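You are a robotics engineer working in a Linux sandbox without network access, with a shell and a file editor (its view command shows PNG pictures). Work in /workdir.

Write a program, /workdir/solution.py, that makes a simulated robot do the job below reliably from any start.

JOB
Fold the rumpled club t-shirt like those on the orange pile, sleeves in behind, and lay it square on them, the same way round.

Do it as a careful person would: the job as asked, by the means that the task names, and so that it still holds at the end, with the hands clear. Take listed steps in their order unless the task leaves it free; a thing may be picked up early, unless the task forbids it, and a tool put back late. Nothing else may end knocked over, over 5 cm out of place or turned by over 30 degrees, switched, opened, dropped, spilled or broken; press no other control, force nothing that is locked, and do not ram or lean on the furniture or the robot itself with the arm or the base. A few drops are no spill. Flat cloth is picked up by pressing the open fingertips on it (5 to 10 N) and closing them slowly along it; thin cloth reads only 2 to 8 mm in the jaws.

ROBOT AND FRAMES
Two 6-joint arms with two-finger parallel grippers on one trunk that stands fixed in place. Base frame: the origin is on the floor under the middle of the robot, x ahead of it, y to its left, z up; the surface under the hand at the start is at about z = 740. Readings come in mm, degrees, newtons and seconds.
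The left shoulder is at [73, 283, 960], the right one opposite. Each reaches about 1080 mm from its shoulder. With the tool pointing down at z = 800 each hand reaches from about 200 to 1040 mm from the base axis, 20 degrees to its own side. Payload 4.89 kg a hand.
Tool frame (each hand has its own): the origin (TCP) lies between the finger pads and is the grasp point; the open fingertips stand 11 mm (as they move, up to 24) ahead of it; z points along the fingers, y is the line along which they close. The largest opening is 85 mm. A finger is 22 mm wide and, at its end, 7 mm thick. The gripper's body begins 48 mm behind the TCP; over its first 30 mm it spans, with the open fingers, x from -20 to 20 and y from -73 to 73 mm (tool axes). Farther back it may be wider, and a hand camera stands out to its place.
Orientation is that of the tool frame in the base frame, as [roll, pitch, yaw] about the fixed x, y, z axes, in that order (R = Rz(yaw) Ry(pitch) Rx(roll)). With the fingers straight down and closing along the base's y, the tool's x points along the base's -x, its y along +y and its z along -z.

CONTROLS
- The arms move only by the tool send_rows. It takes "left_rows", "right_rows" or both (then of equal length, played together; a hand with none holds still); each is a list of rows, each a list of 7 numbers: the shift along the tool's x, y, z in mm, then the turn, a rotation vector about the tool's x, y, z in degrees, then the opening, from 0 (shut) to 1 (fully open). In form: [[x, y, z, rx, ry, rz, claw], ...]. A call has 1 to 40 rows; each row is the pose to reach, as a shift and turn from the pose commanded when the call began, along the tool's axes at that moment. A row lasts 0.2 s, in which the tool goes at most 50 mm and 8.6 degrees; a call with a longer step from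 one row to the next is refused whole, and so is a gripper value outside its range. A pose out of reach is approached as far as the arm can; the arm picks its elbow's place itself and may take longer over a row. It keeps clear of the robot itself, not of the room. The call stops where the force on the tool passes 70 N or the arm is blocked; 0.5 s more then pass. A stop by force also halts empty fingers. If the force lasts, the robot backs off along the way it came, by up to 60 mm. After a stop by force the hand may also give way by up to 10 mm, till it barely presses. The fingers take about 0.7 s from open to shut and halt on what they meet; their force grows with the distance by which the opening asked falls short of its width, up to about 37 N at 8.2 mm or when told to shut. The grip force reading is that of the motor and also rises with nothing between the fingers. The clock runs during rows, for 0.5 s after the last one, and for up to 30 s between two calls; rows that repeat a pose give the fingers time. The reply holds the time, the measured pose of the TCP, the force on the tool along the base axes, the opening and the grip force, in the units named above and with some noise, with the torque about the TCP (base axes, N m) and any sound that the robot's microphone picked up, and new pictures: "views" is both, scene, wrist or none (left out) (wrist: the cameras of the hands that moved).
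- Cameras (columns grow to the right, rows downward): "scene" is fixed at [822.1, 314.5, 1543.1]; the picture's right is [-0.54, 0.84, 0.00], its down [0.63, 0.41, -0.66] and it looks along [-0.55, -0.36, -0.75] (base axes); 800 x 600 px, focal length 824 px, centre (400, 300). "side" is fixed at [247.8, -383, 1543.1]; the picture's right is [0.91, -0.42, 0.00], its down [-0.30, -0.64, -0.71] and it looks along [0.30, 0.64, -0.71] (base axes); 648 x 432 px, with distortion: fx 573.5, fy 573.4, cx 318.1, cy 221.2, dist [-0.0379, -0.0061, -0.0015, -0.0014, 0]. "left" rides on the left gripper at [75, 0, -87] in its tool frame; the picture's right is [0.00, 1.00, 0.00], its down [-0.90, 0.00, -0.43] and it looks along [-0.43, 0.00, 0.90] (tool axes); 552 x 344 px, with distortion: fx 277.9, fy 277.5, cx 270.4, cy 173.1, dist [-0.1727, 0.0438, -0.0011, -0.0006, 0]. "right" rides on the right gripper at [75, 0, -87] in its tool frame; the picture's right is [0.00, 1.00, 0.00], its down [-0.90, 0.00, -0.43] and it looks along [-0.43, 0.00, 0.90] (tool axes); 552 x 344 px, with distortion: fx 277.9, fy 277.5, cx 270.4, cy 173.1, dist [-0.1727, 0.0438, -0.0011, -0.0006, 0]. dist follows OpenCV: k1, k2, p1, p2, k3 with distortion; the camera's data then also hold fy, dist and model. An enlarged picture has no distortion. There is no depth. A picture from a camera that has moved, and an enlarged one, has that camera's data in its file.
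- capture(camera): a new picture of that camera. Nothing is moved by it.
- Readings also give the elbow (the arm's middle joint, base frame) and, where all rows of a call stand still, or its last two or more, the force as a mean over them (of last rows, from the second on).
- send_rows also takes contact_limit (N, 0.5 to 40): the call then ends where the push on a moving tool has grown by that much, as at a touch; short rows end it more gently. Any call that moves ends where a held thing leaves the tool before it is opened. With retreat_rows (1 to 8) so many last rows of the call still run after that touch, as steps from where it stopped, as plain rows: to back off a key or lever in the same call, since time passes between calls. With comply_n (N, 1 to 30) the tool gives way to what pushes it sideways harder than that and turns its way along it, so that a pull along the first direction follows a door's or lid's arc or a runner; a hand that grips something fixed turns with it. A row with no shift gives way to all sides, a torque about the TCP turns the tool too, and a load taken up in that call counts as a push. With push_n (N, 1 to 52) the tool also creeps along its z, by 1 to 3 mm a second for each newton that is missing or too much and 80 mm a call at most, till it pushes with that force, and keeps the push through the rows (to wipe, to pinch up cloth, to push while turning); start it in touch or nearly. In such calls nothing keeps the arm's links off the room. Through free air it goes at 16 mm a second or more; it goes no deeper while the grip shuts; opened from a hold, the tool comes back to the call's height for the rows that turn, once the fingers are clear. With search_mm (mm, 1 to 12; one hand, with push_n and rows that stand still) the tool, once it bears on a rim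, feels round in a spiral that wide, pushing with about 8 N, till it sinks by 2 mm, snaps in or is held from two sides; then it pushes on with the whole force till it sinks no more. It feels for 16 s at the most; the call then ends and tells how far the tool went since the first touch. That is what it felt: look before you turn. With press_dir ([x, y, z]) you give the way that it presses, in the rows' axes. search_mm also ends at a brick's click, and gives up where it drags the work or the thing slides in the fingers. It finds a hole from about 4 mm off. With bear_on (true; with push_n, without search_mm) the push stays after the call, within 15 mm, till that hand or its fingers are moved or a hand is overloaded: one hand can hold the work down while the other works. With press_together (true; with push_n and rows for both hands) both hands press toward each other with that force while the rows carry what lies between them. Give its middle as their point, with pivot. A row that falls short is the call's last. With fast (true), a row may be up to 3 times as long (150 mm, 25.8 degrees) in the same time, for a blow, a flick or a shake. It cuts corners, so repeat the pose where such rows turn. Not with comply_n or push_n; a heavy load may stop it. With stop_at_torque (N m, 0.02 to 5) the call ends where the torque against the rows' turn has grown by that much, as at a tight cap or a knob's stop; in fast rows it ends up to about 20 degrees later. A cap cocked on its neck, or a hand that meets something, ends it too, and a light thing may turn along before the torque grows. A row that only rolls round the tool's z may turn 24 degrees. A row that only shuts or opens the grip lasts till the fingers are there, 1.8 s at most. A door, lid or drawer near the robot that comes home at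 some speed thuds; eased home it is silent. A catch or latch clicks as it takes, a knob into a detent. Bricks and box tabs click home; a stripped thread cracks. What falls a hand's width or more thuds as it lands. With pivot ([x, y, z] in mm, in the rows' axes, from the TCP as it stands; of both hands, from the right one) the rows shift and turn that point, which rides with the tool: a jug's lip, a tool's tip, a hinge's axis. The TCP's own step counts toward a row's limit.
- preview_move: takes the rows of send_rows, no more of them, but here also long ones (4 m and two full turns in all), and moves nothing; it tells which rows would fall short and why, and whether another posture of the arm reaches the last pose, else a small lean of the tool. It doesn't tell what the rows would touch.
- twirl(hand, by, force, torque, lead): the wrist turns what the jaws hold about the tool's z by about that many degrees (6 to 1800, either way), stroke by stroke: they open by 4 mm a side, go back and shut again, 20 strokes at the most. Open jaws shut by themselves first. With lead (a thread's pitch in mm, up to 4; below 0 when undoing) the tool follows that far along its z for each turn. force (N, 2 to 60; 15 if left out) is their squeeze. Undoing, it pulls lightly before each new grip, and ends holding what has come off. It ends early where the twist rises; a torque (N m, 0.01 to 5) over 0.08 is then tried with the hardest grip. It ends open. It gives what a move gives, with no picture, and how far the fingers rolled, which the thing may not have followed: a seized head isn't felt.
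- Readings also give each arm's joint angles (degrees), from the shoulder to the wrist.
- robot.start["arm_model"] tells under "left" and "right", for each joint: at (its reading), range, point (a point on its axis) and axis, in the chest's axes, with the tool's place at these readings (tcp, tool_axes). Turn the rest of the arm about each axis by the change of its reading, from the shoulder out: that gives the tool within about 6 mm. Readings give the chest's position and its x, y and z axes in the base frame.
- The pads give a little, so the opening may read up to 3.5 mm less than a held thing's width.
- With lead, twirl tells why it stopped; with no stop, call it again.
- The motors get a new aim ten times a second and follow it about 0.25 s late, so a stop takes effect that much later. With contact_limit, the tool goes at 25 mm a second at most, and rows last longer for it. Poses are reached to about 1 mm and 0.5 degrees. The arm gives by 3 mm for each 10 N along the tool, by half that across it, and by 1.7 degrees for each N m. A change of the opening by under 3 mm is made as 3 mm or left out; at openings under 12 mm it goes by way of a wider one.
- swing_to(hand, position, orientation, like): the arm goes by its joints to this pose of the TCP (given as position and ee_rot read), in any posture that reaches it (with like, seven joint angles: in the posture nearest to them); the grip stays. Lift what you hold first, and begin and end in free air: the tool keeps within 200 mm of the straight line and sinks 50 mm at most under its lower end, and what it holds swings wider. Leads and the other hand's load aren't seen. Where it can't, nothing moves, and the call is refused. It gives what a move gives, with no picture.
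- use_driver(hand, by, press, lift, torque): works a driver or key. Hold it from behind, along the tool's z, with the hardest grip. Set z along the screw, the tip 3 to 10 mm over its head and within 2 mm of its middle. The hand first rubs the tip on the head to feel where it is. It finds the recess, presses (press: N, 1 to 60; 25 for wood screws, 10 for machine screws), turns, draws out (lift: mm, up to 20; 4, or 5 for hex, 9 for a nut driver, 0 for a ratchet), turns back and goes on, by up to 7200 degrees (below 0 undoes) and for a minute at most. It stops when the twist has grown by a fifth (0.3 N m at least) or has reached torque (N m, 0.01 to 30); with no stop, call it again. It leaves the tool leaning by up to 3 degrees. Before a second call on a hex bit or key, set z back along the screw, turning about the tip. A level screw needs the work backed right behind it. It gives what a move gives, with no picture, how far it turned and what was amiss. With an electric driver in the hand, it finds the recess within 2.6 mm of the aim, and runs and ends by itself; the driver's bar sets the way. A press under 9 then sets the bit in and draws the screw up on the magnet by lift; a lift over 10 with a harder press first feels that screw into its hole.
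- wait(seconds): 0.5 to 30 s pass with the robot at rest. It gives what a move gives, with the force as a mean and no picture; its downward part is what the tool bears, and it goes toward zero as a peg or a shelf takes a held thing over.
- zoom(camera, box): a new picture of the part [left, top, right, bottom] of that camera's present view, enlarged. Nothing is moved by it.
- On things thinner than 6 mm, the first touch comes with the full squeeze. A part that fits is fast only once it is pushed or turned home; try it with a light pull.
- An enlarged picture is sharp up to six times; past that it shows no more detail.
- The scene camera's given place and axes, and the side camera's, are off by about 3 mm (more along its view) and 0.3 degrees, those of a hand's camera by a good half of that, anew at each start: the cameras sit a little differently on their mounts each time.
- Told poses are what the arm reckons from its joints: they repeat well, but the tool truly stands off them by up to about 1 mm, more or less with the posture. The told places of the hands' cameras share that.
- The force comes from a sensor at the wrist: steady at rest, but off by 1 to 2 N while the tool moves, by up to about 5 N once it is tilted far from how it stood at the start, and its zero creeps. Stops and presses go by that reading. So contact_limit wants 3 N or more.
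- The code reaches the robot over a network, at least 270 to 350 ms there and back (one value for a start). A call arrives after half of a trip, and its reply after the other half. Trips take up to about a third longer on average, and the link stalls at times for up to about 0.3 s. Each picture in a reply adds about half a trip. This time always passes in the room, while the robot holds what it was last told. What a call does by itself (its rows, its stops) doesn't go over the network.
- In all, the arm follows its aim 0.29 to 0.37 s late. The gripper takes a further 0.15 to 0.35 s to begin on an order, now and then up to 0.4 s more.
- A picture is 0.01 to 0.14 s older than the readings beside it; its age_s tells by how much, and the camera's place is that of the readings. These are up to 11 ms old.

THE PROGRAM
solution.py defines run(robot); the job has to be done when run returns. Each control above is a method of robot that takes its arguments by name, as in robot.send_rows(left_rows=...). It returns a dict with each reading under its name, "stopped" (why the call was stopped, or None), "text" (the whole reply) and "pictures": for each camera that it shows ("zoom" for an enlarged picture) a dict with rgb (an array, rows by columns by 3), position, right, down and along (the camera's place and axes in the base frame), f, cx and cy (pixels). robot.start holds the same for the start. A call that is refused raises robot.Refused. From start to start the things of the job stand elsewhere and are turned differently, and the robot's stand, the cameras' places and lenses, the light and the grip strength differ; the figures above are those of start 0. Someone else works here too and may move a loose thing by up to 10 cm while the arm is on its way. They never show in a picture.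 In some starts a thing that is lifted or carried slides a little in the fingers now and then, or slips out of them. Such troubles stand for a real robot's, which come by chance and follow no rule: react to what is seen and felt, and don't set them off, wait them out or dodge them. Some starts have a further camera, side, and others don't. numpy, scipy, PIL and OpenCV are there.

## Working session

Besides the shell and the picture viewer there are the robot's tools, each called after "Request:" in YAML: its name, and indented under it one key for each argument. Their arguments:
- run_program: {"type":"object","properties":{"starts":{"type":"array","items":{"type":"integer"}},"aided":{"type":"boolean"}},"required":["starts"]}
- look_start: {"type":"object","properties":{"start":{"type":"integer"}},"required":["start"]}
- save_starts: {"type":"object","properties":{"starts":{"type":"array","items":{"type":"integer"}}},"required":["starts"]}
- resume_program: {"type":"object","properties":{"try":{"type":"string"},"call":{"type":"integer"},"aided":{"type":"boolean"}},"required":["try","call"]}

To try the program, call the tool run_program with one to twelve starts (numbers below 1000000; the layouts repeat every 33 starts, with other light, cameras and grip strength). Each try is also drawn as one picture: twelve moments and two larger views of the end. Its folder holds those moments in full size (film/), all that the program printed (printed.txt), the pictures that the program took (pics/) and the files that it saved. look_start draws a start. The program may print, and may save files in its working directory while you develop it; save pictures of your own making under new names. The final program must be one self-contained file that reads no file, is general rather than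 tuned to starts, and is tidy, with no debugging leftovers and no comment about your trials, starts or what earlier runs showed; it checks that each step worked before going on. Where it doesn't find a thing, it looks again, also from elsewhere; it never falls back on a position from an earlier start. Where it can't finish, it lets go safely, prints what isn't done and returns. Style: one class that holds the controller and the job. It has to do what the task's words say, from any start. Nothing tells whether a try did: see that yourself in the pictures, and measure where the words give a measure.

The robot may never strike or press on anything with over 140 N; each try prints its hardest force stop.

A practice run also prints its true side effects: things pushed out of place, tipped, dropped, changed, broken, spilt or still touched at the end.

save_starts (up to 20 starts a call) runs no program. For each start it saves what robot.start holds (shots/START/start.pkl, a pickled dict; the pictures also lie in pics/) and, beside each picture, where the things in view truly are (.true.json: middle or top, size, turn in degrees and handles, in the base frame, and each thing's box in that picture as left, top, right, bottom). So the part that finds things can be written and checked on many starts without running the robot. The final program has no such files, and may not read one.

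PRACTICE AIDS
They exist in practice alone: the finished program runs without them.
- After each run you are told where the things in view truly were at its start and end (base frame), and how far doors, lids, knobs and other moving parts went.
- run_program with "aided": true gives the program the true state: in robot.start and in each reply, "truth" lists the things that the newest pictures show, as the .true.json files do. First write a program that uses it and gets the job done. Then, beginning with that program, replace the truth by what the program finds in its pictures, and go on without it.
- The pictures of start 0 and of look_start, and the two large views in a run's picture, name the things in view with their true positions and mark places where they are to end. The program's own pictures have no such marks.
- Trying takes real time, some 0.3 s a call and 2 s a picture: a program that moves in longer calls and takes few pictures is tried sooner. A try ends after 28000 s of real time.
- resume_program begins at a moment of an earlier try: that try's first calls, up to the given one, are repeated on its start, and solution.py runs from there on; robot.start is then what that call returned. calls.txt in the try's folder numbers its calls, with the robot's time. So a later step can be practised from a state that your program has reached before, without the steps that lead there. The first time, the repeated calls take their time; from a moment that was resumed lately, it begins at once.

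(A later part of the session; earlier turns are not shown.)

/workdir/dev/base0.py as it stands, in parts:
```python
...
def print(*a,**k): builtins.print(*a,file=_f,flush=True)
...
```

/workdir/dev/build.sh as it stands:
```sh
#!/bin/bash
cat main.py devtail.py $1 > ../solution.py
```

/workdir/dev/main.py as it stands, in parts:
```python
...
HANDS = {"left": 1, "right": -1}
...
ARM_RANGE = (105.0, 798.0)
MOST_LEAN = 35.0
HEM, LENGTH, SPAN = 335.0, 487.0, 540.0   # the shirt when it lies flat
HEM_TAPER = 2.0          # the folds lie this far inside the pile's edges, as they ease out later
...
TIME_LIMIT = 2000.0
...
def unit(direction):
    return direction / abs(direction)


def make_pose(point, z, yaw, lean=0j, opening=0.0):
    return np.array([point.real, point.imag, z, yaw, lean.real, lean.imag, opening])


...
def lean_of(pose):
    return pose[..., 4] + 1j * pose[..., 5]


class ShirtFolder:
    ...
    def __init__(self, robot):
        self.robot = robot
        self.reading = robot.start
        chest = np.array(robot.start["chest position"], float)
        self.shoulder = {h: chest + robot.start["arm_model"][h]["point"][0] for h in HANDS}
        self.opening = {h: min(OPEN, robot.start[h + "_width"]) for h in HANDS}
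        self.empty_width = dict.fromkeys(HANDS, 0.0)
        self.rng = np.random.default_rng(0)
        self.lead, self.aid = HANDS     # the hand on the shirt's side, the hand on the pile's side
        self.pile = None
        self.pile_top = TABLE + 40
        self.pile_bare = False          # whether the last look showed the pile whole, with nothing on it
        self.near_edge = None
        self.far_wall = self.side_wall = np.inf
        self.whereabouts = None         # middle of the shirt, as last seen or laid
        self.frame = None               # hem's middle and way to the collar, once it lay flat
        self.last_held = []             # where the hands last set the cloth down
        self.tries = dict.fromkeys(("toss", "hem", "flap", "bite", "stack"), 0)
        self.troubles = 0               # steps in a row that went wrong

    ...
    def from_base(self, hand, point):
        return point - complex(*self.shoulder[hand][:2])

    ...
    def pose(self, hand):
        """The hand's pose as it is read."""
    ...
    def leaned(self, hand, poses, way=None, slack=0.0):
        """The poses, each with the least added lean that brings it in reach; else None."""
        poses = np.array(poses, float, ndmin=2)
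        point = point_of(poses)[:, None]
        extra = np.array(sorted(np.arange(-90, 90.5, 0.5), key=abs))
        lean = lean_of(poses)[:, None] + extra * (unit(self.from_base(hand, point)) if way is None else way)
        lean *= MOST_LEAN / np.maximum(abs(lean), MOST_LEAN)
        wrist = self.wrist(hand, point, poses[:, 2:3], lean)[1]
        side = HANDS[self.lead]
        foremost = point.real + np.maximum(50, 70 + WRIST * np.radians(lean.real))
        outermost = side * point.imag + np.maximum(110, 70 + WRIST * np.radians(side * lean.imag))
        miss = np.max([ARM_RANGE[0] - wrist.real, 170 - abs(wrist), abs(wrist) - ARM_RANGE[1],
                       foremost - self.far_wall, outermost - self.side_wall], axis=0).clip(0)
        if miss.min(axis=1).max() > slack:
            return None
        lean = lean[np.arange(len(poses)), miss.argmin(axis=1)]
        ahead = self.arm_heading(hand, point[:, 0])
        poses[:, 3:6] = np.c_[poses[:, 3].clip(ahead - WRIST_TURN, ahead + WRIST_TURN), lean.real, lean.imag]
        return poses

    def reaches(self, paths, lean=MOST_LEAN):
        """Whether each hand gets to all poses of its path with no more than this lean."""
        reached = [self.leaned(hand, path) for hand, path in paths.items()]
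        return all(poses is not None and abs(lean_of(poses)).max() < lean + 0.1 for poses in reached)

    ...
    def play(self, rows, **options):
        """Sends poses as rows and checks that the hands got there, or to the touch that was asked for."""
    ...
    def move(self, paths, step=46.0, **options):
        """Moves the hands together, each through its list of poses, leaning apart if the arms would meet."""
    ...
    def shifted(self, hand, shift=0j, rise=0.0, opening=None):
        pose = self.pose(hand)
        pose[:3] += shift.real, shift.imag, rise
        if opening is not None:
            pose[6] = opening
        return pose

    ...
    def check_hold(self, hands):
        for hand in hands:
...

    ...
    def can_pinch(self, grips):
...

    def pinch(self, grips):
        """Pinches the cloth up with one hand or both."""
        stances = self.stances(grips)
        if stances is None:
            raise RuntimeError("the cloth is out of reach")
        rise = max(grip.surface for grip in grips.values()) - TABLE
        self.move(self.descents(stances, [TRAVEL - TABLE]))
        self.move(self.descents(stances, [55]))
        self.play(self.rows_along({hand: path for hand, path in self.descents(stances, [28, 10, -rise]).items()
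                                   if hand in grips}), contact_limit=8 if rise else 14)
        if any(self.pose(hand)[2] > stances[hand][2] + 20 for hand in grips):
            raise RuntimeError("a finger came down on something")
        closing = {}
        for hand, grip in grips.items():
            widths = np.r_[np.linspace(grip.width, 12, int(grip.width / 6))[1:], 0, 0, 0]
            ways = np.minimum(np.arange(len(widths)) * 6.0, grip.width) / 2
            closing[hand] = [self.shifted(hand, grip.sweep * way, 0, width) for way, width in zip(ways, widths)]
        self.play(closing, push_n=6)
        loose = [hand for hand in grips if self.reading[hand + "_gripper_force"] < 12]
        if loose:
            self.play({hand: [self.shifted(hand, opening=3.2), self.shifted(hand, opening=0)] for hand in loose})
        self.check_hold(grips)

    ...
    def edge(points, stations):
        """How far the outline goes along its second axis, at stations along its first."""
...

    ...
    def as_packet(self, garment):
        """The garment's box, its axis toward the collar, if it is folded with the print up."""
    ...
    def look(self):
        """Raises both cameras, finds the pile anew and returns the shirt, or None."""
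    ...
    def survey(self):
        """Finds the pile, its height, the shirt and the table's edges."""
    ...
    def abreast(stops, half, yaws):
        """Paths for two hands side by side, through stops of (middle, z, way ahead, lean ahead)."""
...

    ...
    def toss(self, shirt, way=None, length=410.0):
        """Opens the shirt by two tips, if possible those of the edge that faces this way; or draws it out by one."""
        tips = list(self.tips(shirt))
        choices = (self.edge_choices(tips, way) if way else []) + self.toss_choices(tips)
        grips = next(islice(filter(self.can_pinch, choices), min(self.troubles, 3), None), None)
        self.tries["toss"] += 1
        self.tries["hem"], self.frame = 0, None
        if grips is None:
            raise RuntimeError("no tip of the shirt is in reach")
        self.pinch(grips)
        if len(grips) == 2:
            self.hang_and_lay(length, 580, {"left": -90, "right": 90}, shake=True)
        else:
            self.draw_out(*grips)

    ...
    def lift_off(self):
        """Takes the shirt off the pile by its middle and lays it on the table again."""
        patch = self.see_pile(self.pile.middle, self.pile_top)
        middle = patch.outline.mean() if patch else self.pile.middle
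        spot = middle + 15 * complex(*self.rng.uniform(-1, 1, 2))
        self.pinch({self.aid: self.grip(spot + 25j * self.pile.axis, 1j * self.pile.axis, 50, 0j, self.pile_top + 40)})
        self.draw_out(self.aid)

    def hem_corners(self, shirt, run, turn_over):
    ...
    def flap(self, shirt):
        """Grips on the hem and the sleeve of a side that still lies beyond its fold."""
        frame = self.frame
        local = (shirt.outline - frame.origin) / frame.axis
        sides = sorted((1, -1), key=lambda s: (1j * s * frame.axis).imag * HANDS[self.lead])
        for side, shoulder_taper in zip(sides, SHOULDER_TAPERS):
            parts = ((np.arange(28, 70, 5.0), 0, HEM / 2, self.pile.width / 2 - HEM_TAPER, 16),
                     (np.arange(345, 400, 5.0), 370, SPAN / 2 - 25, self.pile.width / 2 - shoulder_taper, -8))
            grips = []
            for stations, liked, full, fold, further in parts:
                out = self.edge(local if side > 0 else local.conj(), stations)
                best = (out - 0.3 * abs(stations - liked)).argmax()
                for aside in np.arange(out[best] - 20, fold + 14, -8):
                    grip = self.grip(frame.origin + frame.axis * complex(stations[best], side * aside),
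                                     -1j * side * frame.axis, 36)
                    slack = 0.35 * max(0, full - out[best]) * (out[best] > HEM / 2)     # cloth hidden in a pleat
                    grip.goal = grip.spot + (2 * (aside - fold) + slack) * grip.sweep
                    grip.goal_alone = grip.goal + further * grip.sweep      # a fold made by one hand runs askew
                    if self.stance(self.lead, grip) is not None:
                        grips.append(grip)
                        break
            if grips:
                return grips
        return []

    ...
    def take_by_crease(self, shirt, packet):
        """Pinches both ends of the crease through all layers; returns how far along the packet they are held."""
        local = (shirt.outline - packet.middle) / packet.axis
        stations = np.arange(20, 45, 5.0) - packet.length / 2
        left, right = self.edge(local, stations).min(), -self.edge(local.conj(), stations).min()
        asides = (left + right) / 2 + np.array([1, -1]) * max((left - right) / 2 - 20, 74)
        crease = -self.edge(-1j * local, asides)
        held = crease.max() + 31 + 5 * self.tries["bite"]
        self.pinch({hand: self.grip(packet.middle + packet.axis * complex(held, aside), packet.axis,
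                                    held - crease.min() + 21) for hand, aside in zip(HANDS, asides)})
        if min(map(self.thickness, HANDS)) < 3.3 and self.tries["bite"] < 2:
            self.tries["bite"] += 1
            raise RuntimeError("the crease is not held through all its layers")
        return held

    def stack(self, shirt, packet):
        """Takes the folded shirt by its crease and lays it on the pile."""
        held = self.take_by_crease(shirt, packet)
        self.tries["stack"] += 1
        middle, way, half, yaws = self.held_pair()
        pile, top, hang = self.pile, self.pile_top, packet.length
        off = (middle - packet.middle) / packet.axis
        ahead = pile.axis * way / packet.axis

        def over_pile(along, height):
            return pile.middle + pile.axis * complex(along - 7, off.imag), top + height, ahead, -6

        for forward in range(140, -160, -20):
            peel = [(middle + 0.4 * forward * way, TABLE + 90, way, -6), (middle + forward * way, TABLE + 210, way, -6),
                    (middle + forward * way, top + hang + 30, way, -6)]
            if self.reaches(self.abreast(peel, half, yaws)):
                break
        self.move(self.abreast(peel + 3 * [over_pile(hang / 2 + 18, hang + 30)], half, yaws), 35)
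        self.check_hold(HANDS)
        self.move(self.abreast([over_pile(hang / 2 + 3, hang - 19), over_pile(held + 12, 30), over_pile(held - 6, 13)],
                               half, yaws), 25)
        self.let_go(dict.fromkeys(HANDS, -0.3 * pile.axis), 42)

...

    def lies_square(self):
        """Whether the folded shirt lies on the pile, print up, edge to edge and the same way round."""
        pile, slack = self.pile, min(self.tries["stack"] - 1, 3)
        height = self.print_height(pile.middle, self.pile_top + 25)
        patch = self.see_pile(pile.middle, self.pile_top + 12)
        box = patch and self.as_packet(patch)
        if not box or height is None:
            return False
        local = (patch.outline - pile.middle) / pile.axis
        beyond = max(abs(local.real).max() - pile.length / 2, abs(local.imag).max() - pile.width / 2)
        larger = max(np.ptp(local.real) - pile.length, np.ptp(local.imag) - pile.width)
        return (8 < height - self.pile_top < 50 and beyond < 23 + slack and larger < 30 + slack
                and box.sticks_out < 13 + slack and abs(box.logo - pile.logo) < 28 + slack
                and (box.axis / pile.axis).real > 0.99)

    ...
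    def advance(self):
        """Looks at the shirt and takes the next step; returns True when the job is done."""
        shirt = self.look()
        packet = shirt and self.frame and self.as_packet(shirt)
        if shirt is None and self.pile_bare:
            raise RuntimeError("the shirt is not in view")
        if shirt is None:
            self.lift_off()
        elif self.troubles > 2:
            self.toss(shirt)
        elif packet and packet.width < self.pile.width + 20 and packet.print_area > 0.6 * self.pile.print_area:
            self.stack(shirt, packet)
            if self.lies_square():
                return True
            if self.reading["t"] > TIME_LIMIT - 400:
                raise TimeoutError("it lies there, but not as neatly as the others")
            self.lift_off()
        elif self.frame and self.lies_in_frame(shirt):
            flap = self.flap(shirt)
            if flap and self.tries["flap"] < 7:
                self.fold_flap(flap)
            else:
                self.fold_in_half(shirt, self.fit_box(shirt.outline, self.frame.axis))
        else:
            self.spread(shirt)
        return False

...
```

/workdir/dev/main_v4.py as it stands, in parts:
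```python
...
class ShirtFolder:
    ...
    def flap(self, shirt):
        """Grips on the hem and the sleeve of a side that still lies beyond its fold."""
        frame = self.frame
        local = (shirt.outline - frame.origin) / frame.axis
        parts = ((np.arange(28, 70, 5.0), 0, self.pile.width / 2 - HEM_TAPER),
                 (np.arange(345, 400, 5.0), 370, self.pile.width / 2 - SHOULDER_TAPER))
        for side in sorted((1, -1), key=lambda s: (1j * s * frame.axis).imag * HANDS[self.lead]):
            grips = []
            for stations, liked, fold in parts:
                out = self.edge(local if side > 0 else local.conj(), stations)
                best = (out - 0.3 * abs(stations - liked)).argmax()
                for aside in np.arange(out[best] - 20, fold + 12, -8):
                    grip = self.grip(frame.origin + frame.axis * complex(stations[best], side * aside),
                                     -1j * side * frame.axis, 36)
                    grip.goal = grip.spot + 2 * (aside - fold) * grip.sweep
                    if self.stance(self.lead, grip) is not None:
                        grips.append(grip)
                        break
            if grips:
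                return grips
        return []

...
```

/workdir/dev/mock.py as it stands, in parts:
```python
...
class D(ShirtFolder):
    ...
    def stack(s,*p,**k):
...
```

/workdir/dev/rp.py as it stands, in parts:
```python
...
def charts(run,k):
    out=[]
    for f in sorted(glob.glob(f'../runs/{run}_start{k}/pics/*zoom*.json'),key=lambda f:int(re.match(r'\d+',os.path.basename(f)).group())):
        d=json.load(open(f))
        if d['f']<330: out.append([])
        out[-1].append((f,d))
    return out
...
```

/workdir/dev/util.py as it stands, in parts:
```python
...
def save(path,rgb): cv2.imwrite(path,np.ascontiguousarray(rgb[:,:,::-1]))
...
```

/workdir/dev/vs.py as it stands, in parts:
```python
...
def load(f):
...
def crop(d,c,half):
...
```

```bash
cd /workdir/dev; python3 - <<'EOF'
s=open('main.py').read()
def rep(a,b):
    global s
    assert s.count(a)==1,(s.count(a),a)
    s=s.replace(a,b)
rep('''MOST_LEAN = 35.0
''','''MOST_LEAN, MOST_LEAN_ALOFT = 35.0, 68.0
''')
rep('''        lean = lean_of(poses)[:, None] + extra * (unit(self.from_base(hand, point)) if way is None else way)
        lean *= MOST_LEAN / np.maximum(abs(lean), MOST_LEAN)
''','''        way = unit(self.from_base(hand, point)) if way is None else way
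        most = np.interp(poses[:, 2:3], [self.pile_top + 70, self.pile_top + 130], [MOST_LEAN, MOST_LEAN_ALOFT])
        lean = capped(capped(lean_of(poses)[:, None], MOST_LEAN) + extra * way, most)
''')
rep('''def make_pose(point''','''def capped(direction, most):
    return direction * most / np.maximum(abs(direction), most)


def make_pose(point''')
# flaps
rep('''            for stations, liked, full, fold, further in parts:
                out = self.edge(local if side > 0 else local.conj(), stations)
''','''            for stations, liked, fold, further in parts:
                out, opposite = (self.edge(points, stations) for points in (local, local.conj())[::side])
                if side == sides[1]:        # make up for where the first fold came to lie
                    fold += np.clip(0.7 * (fold - np.median(opposite)), -8, 8)
''')
rep('''            parts = ((np.arange(28, 70, 5.0), 0, HEM / 2, self.pile.width / 2 - HEM_TAPER, 16),
                     (np.arange(345, 400, 5.0), 370, SPAN / 2 - 25, self.pile.width / 2 - shoulder_taper, -8))
''','''            parts = ((np.arange(28, 70, 5.0), 0, self.pile.width / 2 - HEM_TAPER, 16),
                     (np.arange(345, 400, 5.0), 370, self.pile.width / 2 - shoulder_taper, -8))
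''')
rep('''                    slack = 0.35 * max(0, full - out[best]) * (out[best] > HEM / 2)     # cloth hidden in a pleat
                    grip.goal = grip.spot + (2 * (aside - fold) + slack) * grip.sweep
''','''                    grip.goal = grip.spot + 2 * (aside - fold) * grip.sweep
''')
# side by side pinches
rep('''    def pinch(self, grips):
''','''    def leaning_apart(self, grips):
        """Two grips side by side, leaning apart as far as the arms need to clear each other."""
        for _ in range(4):
            if self.can_pinch(grips):
                break
            for hand, grip in grips.items():
                grip.lean += 6j * HANDS[hand]
        return grips

    def pinch(self, grips):
''')
rep('''        self.pinch(grips)
        if pull:''','''        self.pinch(self.leaning_apart(grips))
        if pull:''')
rep('''        self.pinch({hand: self.grip(packet.middle + packet.axis * complex(held, aside), packet.axis,
                                    held - crease.min() + 21) for hand, aside in zip(HANDS, asides)})
''','''        self.pinch(self.leaning_apart({hand: self.grip(packet.middle + packet.axis * complex(held, aside), packet.axis,
                                                       held - crease.min() + 21) for hand, aside in zip(HANDS, asides)}))
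''')
rep('''        self.move(self.abreast(peel + 3 * [over_pile(hang / 2 + 18, hang + 30)], half, yaws), 35)
        self.check_hold(HANDS)
        self.move(self.abreast([over_pile(hang / 2 + 3, hang - 19), over_pile(held + 12, 30), over_pile(held - 6, 13)],
                               half, yaws), 25)
''','''        for far in np.arange(hang / 2 + 18, 0, -5):
            if self.reaches(self.abreast([over_pile(far, hang + 30)], half, yaws), MOST_LEAN_ALOFT):
                break
        self.move(self.abreast(peel + 3 * [over_pile(far, hang + 30)], half, yaws), 35)
        self.check_hold(HANDS)
        lay = [over_pile(min(far, hang / 2 + 3), hang - 19), over_pile(held + 12, 30), over_pile(held - 6, 13)]
        self.move(self.abreast(lay, half, yaws), 25)
        self.on_pile = True
''')
rep('''        self.near_edge = None
''','''        self.on_pile = False            # whether the shirt has been laid on the pile
        self.near_edge = None
''')
rep('''        shirt = self.look()
        packet = shirt and self.frame and self.as_packet(shirt)
''','''        if self.on_pile:
            if self.lies_square():
                return True
            if self.reading["t"] > TIME_LIMIT - 400:
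                raise TimeoutError("it lies there, but not as neatly as the others")
            self.lift_off()
        shirt = self.look()
        packet = shirt and self.frame and self.as_packet(shirt)
''')
rep('''        elif packet and packet.width < self.pile.width + 20 and packet.print_area > 0.6 * self.pile.print_area:
            self.stack(shirt, packet)
            if self.lies_square():
                return True
            if self.reading["t"] > TIME_LIMIT - 400:
                raise TimeoutError("it lies there, but not as neatly as the others")
            self.lift_off()
''','''        elif packet and self.like_the_others(packet):
            self.stack(shirt, packet)
''')
rep('''    def lies_square(self):
''','''    def like_the_others(self, packet):
        """Whether the folded shirt has about the width of those on the pile, and shows its print."""
        return (-20 - self.tries["toss"] < packet.width - self.pile.width < 20
                and packet.print_area > 0.6 * self.pile.print_area)

    def lies_square(self):
''')
rep('''1j * self.pile.axis, 50, 0j, self.pile_top + 40)})
''','''1j * self.pile.axis, 50, 0j, self.pile_top + 40)})
        self.on_pile = False
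''')
open('main.py','w').write(s)
EOF
python3 mock.py 25 26 & python3 mock.py 30 24; wait
```

```text
The shirt lies folded on the pile.
30 place (300+60j) t 234 previews 61 lean 35 ['toss 730', 'hem 787', 'flap lr 3', 'flap lr 3', 'half 666', 'stack']
The shirt lies folded on the pile.
25 place (300+60j) t 230 previews 56 lean 44 ['toss 730', 'hem 787', 'flap lr 3', 'flap lr 3', 'half 666', 'stack']
   camera low left 787 [327. 435. 764.]
   camera low left 787 [352. 435. 764.]
   camera low left 782 [256. 437. 777.]
   camera low left 790 [654. 423. 786.]
The shirt lies folded on the pile.
24 place (300+346j) t 287 previews 68 lean 35 ['toss 730', 'hem 787', 'flap l 3', 'flap l 3', 'flap l 3', 'flap l 3', 'half 566', 'stack']
The shirt lies folded on the pile.
26 place (346+60j) t 285 previews 70 lean 68 ['toss 776', 'hem 833', 'flap l 3', 'flap l 3', 'flap l 3', 'flap l 3', 'half 712', 'stack']
```

```bash
cd /workdir/dev; python3 - <<'EOF'
s=open('main.py').read()
def rep(a,b):
    global s
    assert s.count(a)==1,(s.count(a),a)
    s=s.replace(a,b)
rep('''        self.on_pile = False            # whether the shirt has been laid on the pile
''','')
rep('''        self.on_pile = True
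''','')
rep('''        self.on_pile = False
''','')
rep('''        if self.on_pile:
            if self.lies_square():
                return True
            if self.reading["t"] > TIME_LIMIT - 400:
                raise TimeoutError("it lies there, but not as neatly as the others")
            self.lift_off()
        shirt = self.look()
        packet = shirt and self.frame and self.as_packet(shirt)
''','''        shirt = self.look()
        packet = shirt and self.frame and self.as_packet(shirt)
        if shirt is None and self.tries["stack"] and self.lies_square():
            return True
''')
rep('''            self.stack(shirt, packet)
''','''            self.stack(shirt, packet)
            if self.lies_square():
                return True
            if self.reading["t"] > TIME_LIMIT - 400:
                raise TimeoutError("it lies there, but not as neatly as the others")
            self.lift_off()
''')
open('main.py','w').write(s)
EOF
cat > x1.py <<'EOF'


def run(robot):
    import pickle
    print(list(robot.start))
    if "left" not in robot.start.get("pictures", {}):
        robot.start["pictures"] = {h: dict(rgb=np.zeros((344, 552, 3)), f=277.9, cx=270.4, cy=173.1, dist=[-0.1727]) for h in HANDS}

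    class X(Dev):
        def check_hold(s, hands):
            super().check_hold(hands)
            if s.tries["stack"]:
                robot.capture(camera="scene")
                robot.capture(camera="right")

        def like_the_others(s, p):
            return True

        def lift_off(s):
            raise KeyboardInterrupt
    d = X(robot)
    d.survey()
    print(repr(dict(pile=d.pile, pile_top=d.pile_top, near_edge=d.near_edge, far_wall=d.far_wall, side_wall=d.side_wall, whereabouts=d.whereabouts, empty_width=d.empty_width)))
    d.frame = True
    try:
        print(d.advance())
    except (KeyboardInterrupt, RuntimeError) as e:
        print("stopped", e)
    print(open("log.txt").read()[-5000:])
EOF
./build.sh x1.py
```

```text
(no output)
```

Request:
resume_program:
  try: "020_start26"
  call: 214
  aided: true

```text
start 26: the program ran to its end; ended at 344 s after 75 calls; force stops 0; side effects: none; picture: runs/022_start26/film.png
truly, at the start (base frame, mm): orange t-shirt middle [628.0, -105.0, 770.0], its own corners (two of the hem, then the upper outer ends) [[550.0, -86.0, 742.0], [618.0, -134.0, 745.0], [617.0, -191.0, 741.0], [572.0, -17.0, 741.0]], the middle of its top edge [727.0, -129.0, 749.0], 18% lying open; folded orange t-shirt middle [654.0, -513.0, 771.0], turned -98.0 degrees; folded orange t-shirt middle [663.0, -517.0, 750.0], turned -101.0 degrees
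truly, at the end (base frame, mm): orange t-shirt middle [632.0, -507.0, 801.0], its own corners (two of the hem, then the upper outer ends) [[725.0, -493.0, 783.0], [709.0, -571.0, 788.0], [629.0, -505.0, 793.0], [616.0, -534.0, 797.0]], the middle of its top edge [743.0, -506.0, 783.0], 23% lying open; folded orange t-shirt middle [653.0, -513.0, 771.0], turned -98.0 degrees; folded orange t-shirt middle [663.0, -517.0, 750.0], turned -101.0 degrees
F[0, 0, 0]
[32 294]   play 6   | l [650, 193, 1264, 0, 5, 0] w85.0 g0 F[0, 0, 0] | r [680, -515, 1131, 0, 14, 0] w85.0 g0 F[1, 1, -1]
[37 294] pile True (650.7-514.1j) -8.5 231 205 5116 772.9 [([654.0, -513.0, 771.0], -98.0), ([663.0, -517.0, 750.0], -101.0)]
[40 294] LOOK 4 (40785, True, np.complex128(676.4552932736439+54.05772885334665j)) [{'name': 'orange t-shirt', 'centre': [718.0, 60.0, 756.0], 'top_z': 793.0, 'own_corners': [[836.0, 101.0, 745.0], [831.0, 26.0, 753.0], [713.0, 49.0, 759.0], [705.0, 29.0, 752.0]], 'lies_open': 0.24, 'neck': [793.0, 66.0, 772.0]}]
[40 294]   body None packet (226, 183, 9) edge 297
[40 294] EVENT stack
[43 303]   play 13   | l [620, 126, 866, -89, -3, 0] w59.3 g0 F[0, 0, 1] | r [624, -23, 865, 91, -3, 0] w60.1 g0 F[2, 0, 0]
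[45 305]   play 2   | l [619, 125, 791, -89, -3, 0] w59.3 g0 F[0, 0, 1] | r [623, -22, 791, 91, -3, 0] w60.1 g0 F[1, 0, 0]
[46 309]   play 3 {'contact_limit': 14}  | l [621, 125, 740, -89, -4, 0] w60.1 g3 F[0, 0, 9] | r [623, -23, 740, 91, -3, 0] w60.8 g2 F[1, 0, 6]
[47 312]   play 11 {'push_n': 6}  | l [648, 125, 748, -89, -3, 0] w7.4 g28 F[-3, -1, 8] | r [650, -21, 747, 91, -3, 0] w8.2 g25 F[-2, 2, 6]
[49 320]   play 31   | l [709, -455, 1024, -99, -43, 52] w6.6 g25 F[0, -4, 0] | r [687, -598, 1027, 82, -5, 1] w7.4 g23 F[1, 4, 0]
[51 325]   play 14   | l [575, -432, 790, -98, -15, 16] w6.6 g25 F[2, -1, 5] | r [554, -576, 791, 81, -7, 1] w7.4 g24 F[6, 2, 11]
[52 326]   play 4   | l [574, -432, 789, -98, -15, 16] w42.1 g0 F[0, -1, 1] | r [551, -576, 789, 81, -6, 1] w41.7 g0 F[1, 1, 2]
[54 328]   play 3   | l [563, -430, 870, -98, -11, 19] w42.1 g0 F[0, -1, 0] | r [542, -575, 870, 81, 0, 0] w41.7 g0 F[1, 0, 0]
[56 334]   play 19   | r [542, -514, 1129, 0, 14, 0] w85.0 g0 F[0, 0, -1] | l [442, 420, 1053, 0, 0, 0] w84.6 g0 F[0, 0, 0]
[63 339]   play 4   | r [681, -513, 1130, 0, 14, 0] w85.0 g0 F[1, 0, -1] | l [440, 420, 1050, 0, 0, 0] w84.6 g0 F[0, -1, 0]
[68 339] print height 828.6336065479848
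[73 339] EVENT square False
[73 339] END False [{'name': 'orange t-shirt', 'centre': [632.0, -507.0, 801.0], 'top_z': 834.0, 'own_corners': [[725.0, -493.0, 783.0], [709.0, -571.0, 788.0], [629.0, -505.0, 793.0], [616.0, -534.0, 797.0]], 'lies_open': 0.23, 'neck': [743.0, -506.0, 783.0]}, {'name': 'folded orange t-shirt', 'centre': [653.0, -513.0, 771.0], 'yaw': -98.0, 'foot_top_z': [761.0, 781.0]}, {'name': 'folded orange t-shirt', 'centre': [663.0, -517.0, 750.0], 'yaw': -101.0, 'foot_top_z': [738.0, 762.0]}]
```

```bash
cd /workdir/dev; head -3 ../runs/022_start26/printed.txt | cut -c1-900; ls ../runs/022_start26/pics | grep -v zoom | tail; ls ../runs/022_start26/film; cat ../runs/022_start26/calls.txt | sed -n 38,56p
```

```text
['stopped', 'text', 't', 'left_position', 'left_ee_rot', 'left_force', 'left_torque', 'left_width', 'left_gripper_force', 'left_joint angles', 'left_elbow', 'right_position', 'right_ee_rot', 'right_force', 'right_torque', 'right_width', 'right_gripper_force', 'right_joint angles', 'right_elbow', 'chest position', 'chest axes', '2.42 times; it has an f, cx and cy of its own', 'truth', 'pictures', 'arm_model']
{'pile': namespace(middle=np.complex128(650.6775005374368-513.8387734246936j), axis=np.complex128(0.9888736042824057-0.14875817541743327j), length=np.float64(230.87176455617993), width=np.float64(204.93771025546238), sticks_out=np.float64(1.4074342785564937), logo=np.complex128(592.4186370520548-494.9867958230603j), print_area=4770), 'pile_top': np.float64(772.9170021042702), 'near_edge': np.float64(313.9332248104529), 'far_wall': np.float64(1030.9332248104529), 'side_wall': np.float64(546.6137011557124), 'whereabouts': (712.9332248104529+72.61370115571246j), 'empty_width': {'left': 0.0, 'right': 0.0}}
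stopped 
299_scene.json
299_scene.png
300_right.json
300_right.png
00_0s.png
01_16s.png
02_41s.png
03_64s.png
04_86s.png
05_117s.png
06_138s.png
07_172s.png
08_208s.png
09_245s.png
10_309s.png
11_344s.png
38 30.2 s zoom
39 30.7 s zoom
40 31.2 s zoom
41 31.7 s preview_move
42 32.0 s preview_move
43 36.2 s send_rows
44 36.7 s preview_move
45 38.0 s send_rows
46 41.3 s send_rows
47 44.8 s send_rows
48 45.1 s preview_move
49 45.5 s preview_move
50 49.8 s send_rows
51 50.1 s preview_move
52 56.4 s send_rows
53 56.7 s preview_move
54 57.0 s preview_move
55 59.4 s send_rows
56 59.7 s preview_move
```

View /workdir/runs/022_start26/film.png

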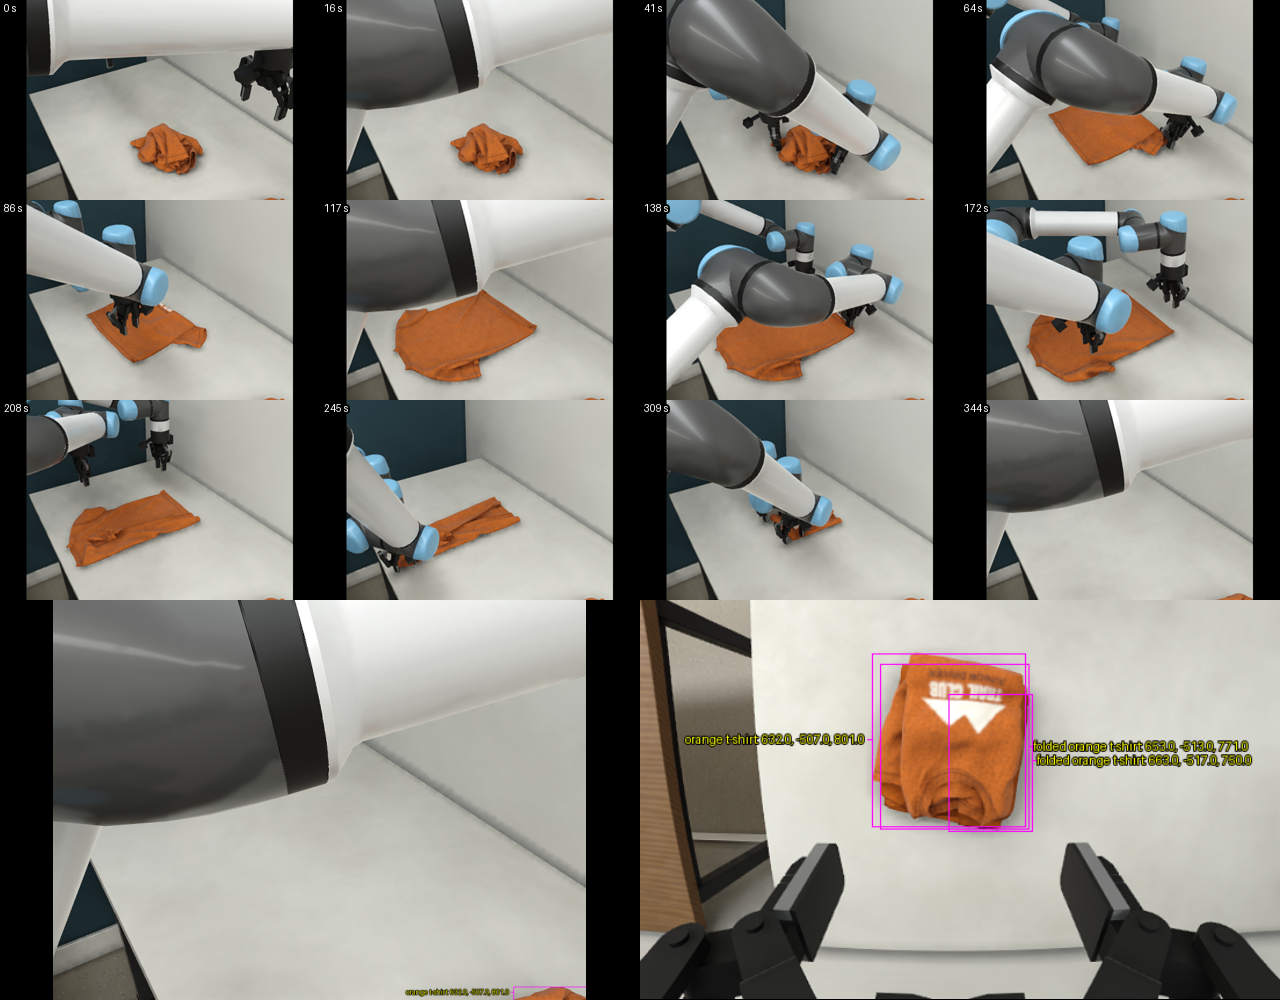

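```bash
cd /workdir/dev; python3 - <<'EOF'
from util import *
import subprocess
subprocess.run('python3 rp.py 022 26 1 600 end 170',shell=True)
a=cv2.imread('../pics/a.png'); b=cv2.imread('../runs/022_start26/pics/300_right.png'); c=cv2.imread('../runs/022_start26/pics/299_scene.png')
h=a.shape[0]
cv2.imwrite('../pics/a.png',np.hstack([a,cv2.resize(b,(int(b.shape[1]*h/b.shape[0]),h))]))
EOF
tail -5 ../runs/022_start26/calls.txt; sed -n 250,275p ../runs/022_start26/calls.txt
```

```text
285 341.9 s zoom
286 342.4 s zoom
287 342.8 s zoom
288 343.4 s zoom
289 343.8 s zoom
250 296.2 s zoom
251 296.7 s zoom
252 297.1 s zoom
253 297.8 s zoom
254 298.3 s zoom
255 298.9 s preview_move
256 299.1 s preview_move
257 302.7 s send_rows
258 303.1 s preview_move
259 305.4 s send_rows
260 308.6 s send_rows
261 312.0 s send_rows
262 312.4 s preview_move
263 319.5 s send_rows
264 319.9 s capture
265 320.3 s capture
266 320.8 s preview_move
267 324.6 s send_rows
268 326.4 s send_rows
269 326.7 s preview_move
270 328.4 s send_rows
271 328.7 s preview_move
272 334.4 s send_rows
273 334.7 s zoom
274 335.2 s zoom
275 335.7 s zoomTraceback (most recent call last):
  File "/workdir/dev/rp.py", line 28, in <module>
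    chs=[c for c in charts(a[1],k) if len(c)>1]
                    ~~~~~~^^^^^^^^
  File "/workdir/dev/rp.py", line 9, in charts
    out[-1].append((f,d))
    ~~~^^^^
IndexError: list index out of range
```

View /workdir/pics/a.png

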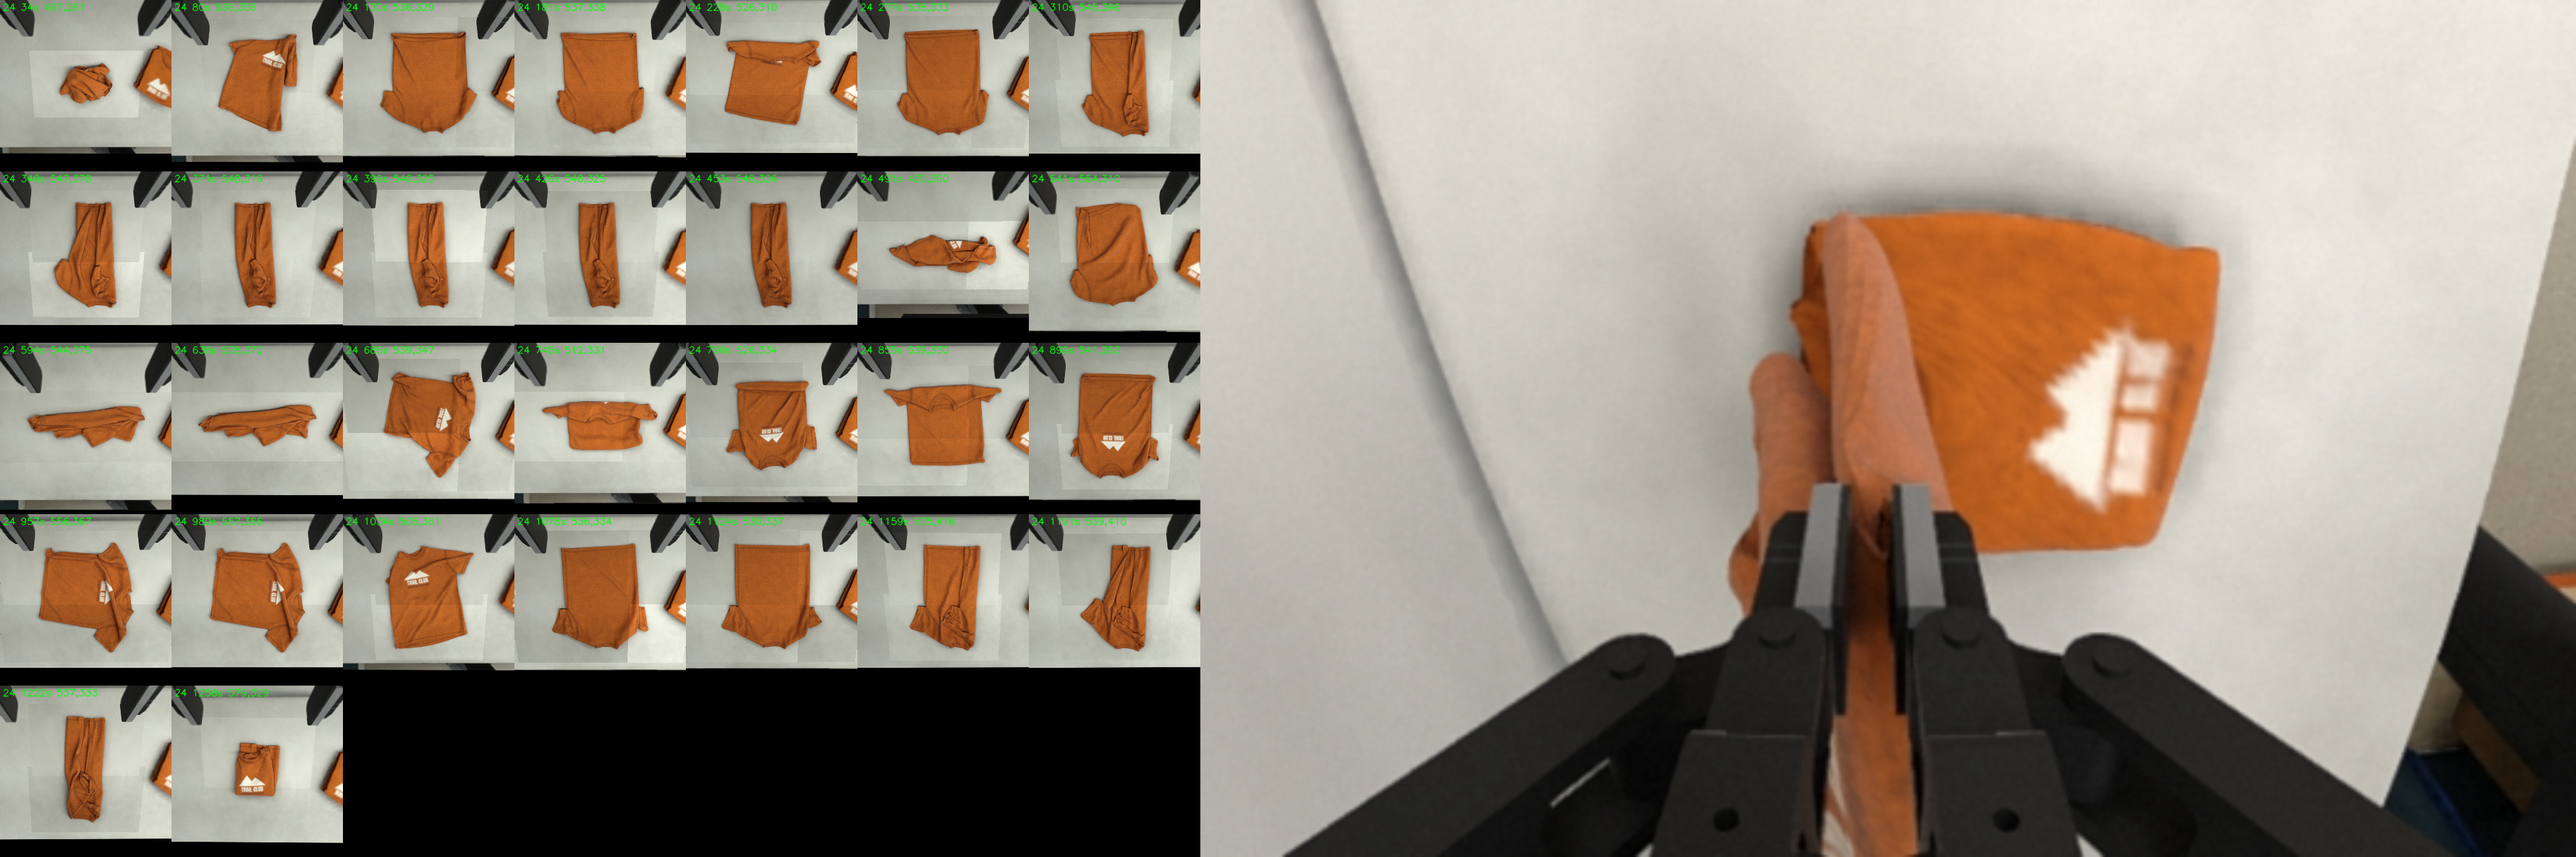

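```bash
cd /workdir/dev; sed -i "s/if d\['f'\]<330: out.append(\[\])/if d['f']<330 or not out: out.append([])/" rp.py; python3 - <<'EOF'
s=open('main.py').read()
def rep(a,b):
    global s
    assert s.count(a)==1,(s.count(a),a)
    s=s.replace(a,b)
rep('''        lay = [over_pile(min(far, hang / 2 + 3), hang - 19), over_pile(held + 12, 30), over_pile(held - 6, 13)]
''','''        lay = [over_pile(min(far, hang / 2 + 3), hang - 19), over_pile(held + 12, 30), over_pile(held - 6, 13)]
        if far < hang / 2 - 12:
            self.swing_out(pile.axis)
            del lay[0]
''')
rep('''    def stack(self, shirt, packet):
''','''    def swing_out(self, way):
        """Swings the hanging packet, so that its end comes down farther along the way than the hands reach."""
        steps = (-40, -18), (-80, -36), (-40, -36), (0, -40), (0, -86), (-20, -120)
        self.play({hand: [self.shifted(hand, along * way, rise) for along, rise in steps] for hand in HANDS})

    def stack(self, shirt, packet):
''')
open('main.py','w').write(s)
EOF
cat > x2.py <<'EOF'


def run(robot):
    robot.start["pictures"] = {h: dict(rgb=np.zeros((344, 552, 3)), f=277.9, cx=270.4, cy=173.1, dist=[-0.1727]) for h in HANDS}

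    class X(Dev):
        def swing_out(s, way):
            super().swing_out(way)
            robot.capture(camera="right")

        def like_the_others(s, p):
            return True

        def lift_off(s):
            raise KeyboardInterrupt
    d = X(robot)
    d.__dict__.update({'pile': SimpleNamespace(middle=650.68-513.84j, axis=0.98887-0.14876j, length=230.9, width=204.9, sticks_out=1.4, logo=592.4-495j, print_area=4770), 'pile_top': 776., 'near_edge': 313.9, 'far_wall': 1030.9, 'side_wall': 546.6, 'whereabouts': (712.9+72.6j)})
    d.frame = True
    try:
        print(d.advance())
    except (KeyboardInterrupt, RuntimeError) as e:
        print("stopped", e)
    print(open("log.txt").read()[-2600:])
EOF
./build.sh x2.py
```

```text
(no output)
```

Request:
resume_program:
  try: "020_start26"
  call: 214
  aided: true

```text
start 26: the program ran to its end; ended at 317 s after 45 calls; force stops 0; side effects: none; picture: runs/023_start26/film.png
truly, at the start (base frame, mm): orange t-shirt middle [628.0, -105.0, 770.0], its own corners (two of the hem, then the upper outer ends) [[550.0, -86.0, 742.0], [618.0, -134.0, 745.0], [617.0, -191.0, 741.0], [572.0, -17.0, 741.0]], the middle of its top edge [727.0, -129.0, 749.0], 18% lying open; folded orange t-shirt middle [654.0, -513.0, 771.0], turned -98.0 degrees; folded orange t-shirt middle [663.0, -517.0, 750.0], turned -101.0 degrees
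truly, at the end (base frame, mm): orange t-shirt middle [649.0, -512.0, 799.0], its own corners (two of the hem, then the upper outer ends) [[728.0, -503.0, 783.0], [721.0, -564.0, 783.0], [654.0, -519.0, 797.0], [643.0, -539.0, 792.0]], the middle of its top edge [763.0, -518.0, 791.0], 23% lying open; folded orange t-shirt middle [654.0, -513.0, 771.0], turned -98.0 degrees; folded orange t-shirt middle [663.0, -517.0, 750.0], turned -101.0 degrees
, 0, 0]
[7 267] pile True (650.6-513.9j) -8.5 229 204 5327 776.0 [([654.0, -513.0, 771.0], -98.0), ([663.0, -517.0, 750.0], -101.0)]
[10 267] LOOK 1 (40896, True, np.complex128(676.719146950892+54.122580645161314j)) [{'name': 'orange t-shirt', 'centre': [718.0, 60.0, 756.0], 'top_z': 793.0, 'own_corners': [[836.0, 101.0, 745.0], [831.0, 26.0, 753.0], [713.0, 49.0, 759.0], [705.0, 29.0, 752.0]], 'lies_open': 0.24, 'neck': [793.0, 66.0, 772.0]}]
[10 267]   body None packet (226, 183, 9) edge 297
[10 267] EVENT stack
[13 276]   play 13   | l [617, 125, 867, -89, -3, 0] w58.9 g0 F[0, 0, 1] | r [619, -22, 868, 91, -3, 0] w59.3 g0 F[1, 0, 0]
[15 277]   play 2   | l [620, 124, 791, -89, -3, 0] w58.9 g0 F[0, 0, 1] | r [623, -23, 792, 91, -3, 0] w59.3 g0 F[1, 0, 0]
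[16 281]   play 3 {'contact_limit': 14}  | l [622, 126, 740, -89, -4, 0] w59.7 g3 F[0, 0, 9] | r [623, -23, 740, 91, -4, 0] w60.1 g2 F[1, -1, 7]
[17 284]   play 11 {'push_n': 6}  | l [648, 125, 748, -89, -3, 0] w7.0 g27 F[-3, -1, 7] | r [651, -21, 747, 91, -3, 0] w8.2 g25 F[-2, 1, 7]
[19 292]   play 31   | l [708, -454, 1028, -99, -43, 51] w6.6 g25 F[0, -4, -1] | r [688, -598, 1030, 81, -6, 1] w7.4 g23 F[1, 3, -1]
[20 294]   play 6   | l [690, -450, 909, -99, -43, 51] w6.6 g25 F[0, -4, 0] | r [669, -594, 911, 81, -6, 1] w7.4 g23 F[1, 4, 0]
[22 298]   play 11   | l [574, -431, 791, -98, -15, 15] w6.6 g25 F[2, -1, 4] | r [550, -577, 790, 82, -6, 1] w7.4 g24 F[3, 0, 4]
[23 300]   play 4   | l [573, -431, 792, -98, -15, 15] w41.7 g0 F[1, -1, 0] | r [550, -577, 791, 82, -6, 1] w41.7 g0 F[1, 0, 0]
[25 302]   play 3   | l [562, -430, 870, -98, -11, 18] w41.7 g0 F[0, 0, 0] | r [539, -575, 870, 82, 0, 0] w41.7 g0 F[1, 1, -1]
[27 307]   play 19   | r [541, -514, 1130, 0, 14, 0] w85.0 g0 F[0, 0, 0] | l [439, 419, 1050, 0, 0, 0] w85.0 g0 F[0, -1, 0]
[34 312]   play 4   | r [680, -513, 1129, 0, 14, 0] w85.0 g0 F[1, 0, -1] | l [440, 421, 1050, 0, 0, 0] w85.0 g0 F[0, 0, 0]
[39 312] print height 813.3283705906608
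[44 312] EVENT square True
[44 312] END True [{'name': 'orange t-shirt', 'centre': [649.0, -512.0, 799.0], 'top_z': 833.0, 'own_corners': [[728.0, -503.0, 783.0], [721.0, -564.0, 783.0], [654.0, -519.0, 797.0], [643.0, -539.0, 792.0]], 'lies_open': 0.23, 'neck': [763.0, -518.0, 791.0]}, {'name': 'folded orange t-shirt', 'centre': [654.0, -513.0, 771.0], 'yaw': -98.0, 'foot_top_z': [761.0, 781.0]}, {'name': 'folded orange t-shirt', 'centre': [663.0, -517.0, 750.0], 'yaw': -101.0, 'foot_top_z': [738.0, 762.0]}]
```

```bash
cd /workdir/dev; python3 - <<'EOF'
from vs import *
import glob
ims=[]
for r in ('022','023'):
    f=sorted(glob.glob(f'../runs/{r}_start26/v*_end.png'))[-1]; d=load(f); ims.append(cv2.resize(crop(d,654-513j,170),(520,520)))
f=[f for f in glob.glob('../runs/023_start26/pics/*right.png')]; print(f)
b=cv2.imread(sorted(f)[-1])[...,::-1]; ims.append(cv2.resize(b,(834,520)))
save('../pics/a.png',np.hstack(ims))
EOF
```

```text
['../runs/023_start26/pics/269_right.png']
```

View /workdir/pics/a.png

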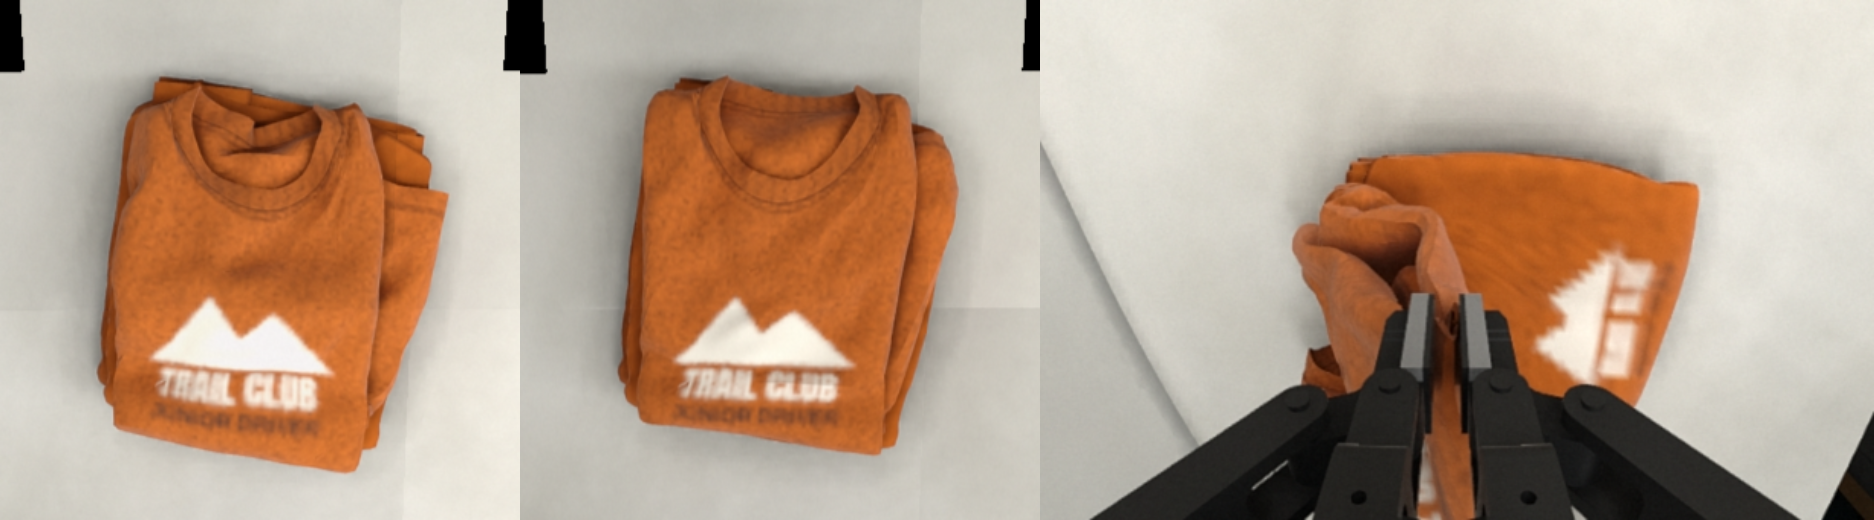

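```bash
cd /workdir/dev; python3 - <<'EOF'
s=open('x2.py').read()
s=s.replace('''            super().swing_out(way)
            robot.capture(camera="right")
''','''            home = {h: s.pose(h) for h in HANDS}
            def at(h, along, rise):
                return home[h] + make_pose(along * way, rise, 0)
            def report(tag):
                tr = robot.capture(camera="right")["truth"]
                tr = tr["things"] if isinstance(tr, dict) else tr
                t = [t for t in tr if not t["name"].startswith("folded")][0]
                f = lambda q: (round(((complex(*q[:2]) - s.pile.middle) / way).real), q[2])
                print(tag, "hem", [f(q) for q in t["own_corners"][:2]], "neck", f(t["neck"]), flush=True)
            report("hang")
            V = {
                "late": [(-45, -10), (-90, -20), (-45, -20), (0, -20), (0, -55), (-5, -100), (-20, -120)],
                "later": [(-45, -10), (-90, -20), (-45, -20), (0, -20), (0, -30), (0, -78), (-20, -120)],
                "slow3": [(-45, -10), (-90, -20), (-135, -25), (-90, -25), (-45, -25), (0, -25), (0, -55), (-5, -100), (-20, -120)],
                "pump": [(-45, -10), (-90, -20), (-45, -20), (0, -20), (-45, -20), (-90, -20), (-45, -20), (0, -20), (0, -55), (-5, -100), (-20, -120)],
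                "back": [(-45, -10), (-90, -20), (-45, -20), (0, -20), (0, -60), (-30, -98), (-50, -135)],
                "fast": [(-60, -10), (-120, -20), (-120, -20), (0, -20), (0, -30), (-20, -120)],
                "fast2": [(-70, -10), (-140, -20), (-70, -20), (0, -20), (0, -50), (-20, -125)],
            }
            for name, steps in V.items():
                t0 = s.reading["t"]
                s.play({h: [at(h, *p) for p in steps] for h in HANDS}, **({"fast": True} if "fast" in name else {}))
                report(f"{name} {s.reading['t'] - t0 - .2 * len(steps):.1f}")
                s.play({h: [at(h, a, r) for a, r in [(-10, -100), (0, -60), (0, -20), (0, 0), (0, 0), (0, 0), (0, 0)]] for h in HANDS})
            raise KeyboardInterrupt
''').replace('[-2600:]','[-300:]')
open('x3.py','w').write(s)
EOF
./build.sh x3.py
```

```text
(no output)
```

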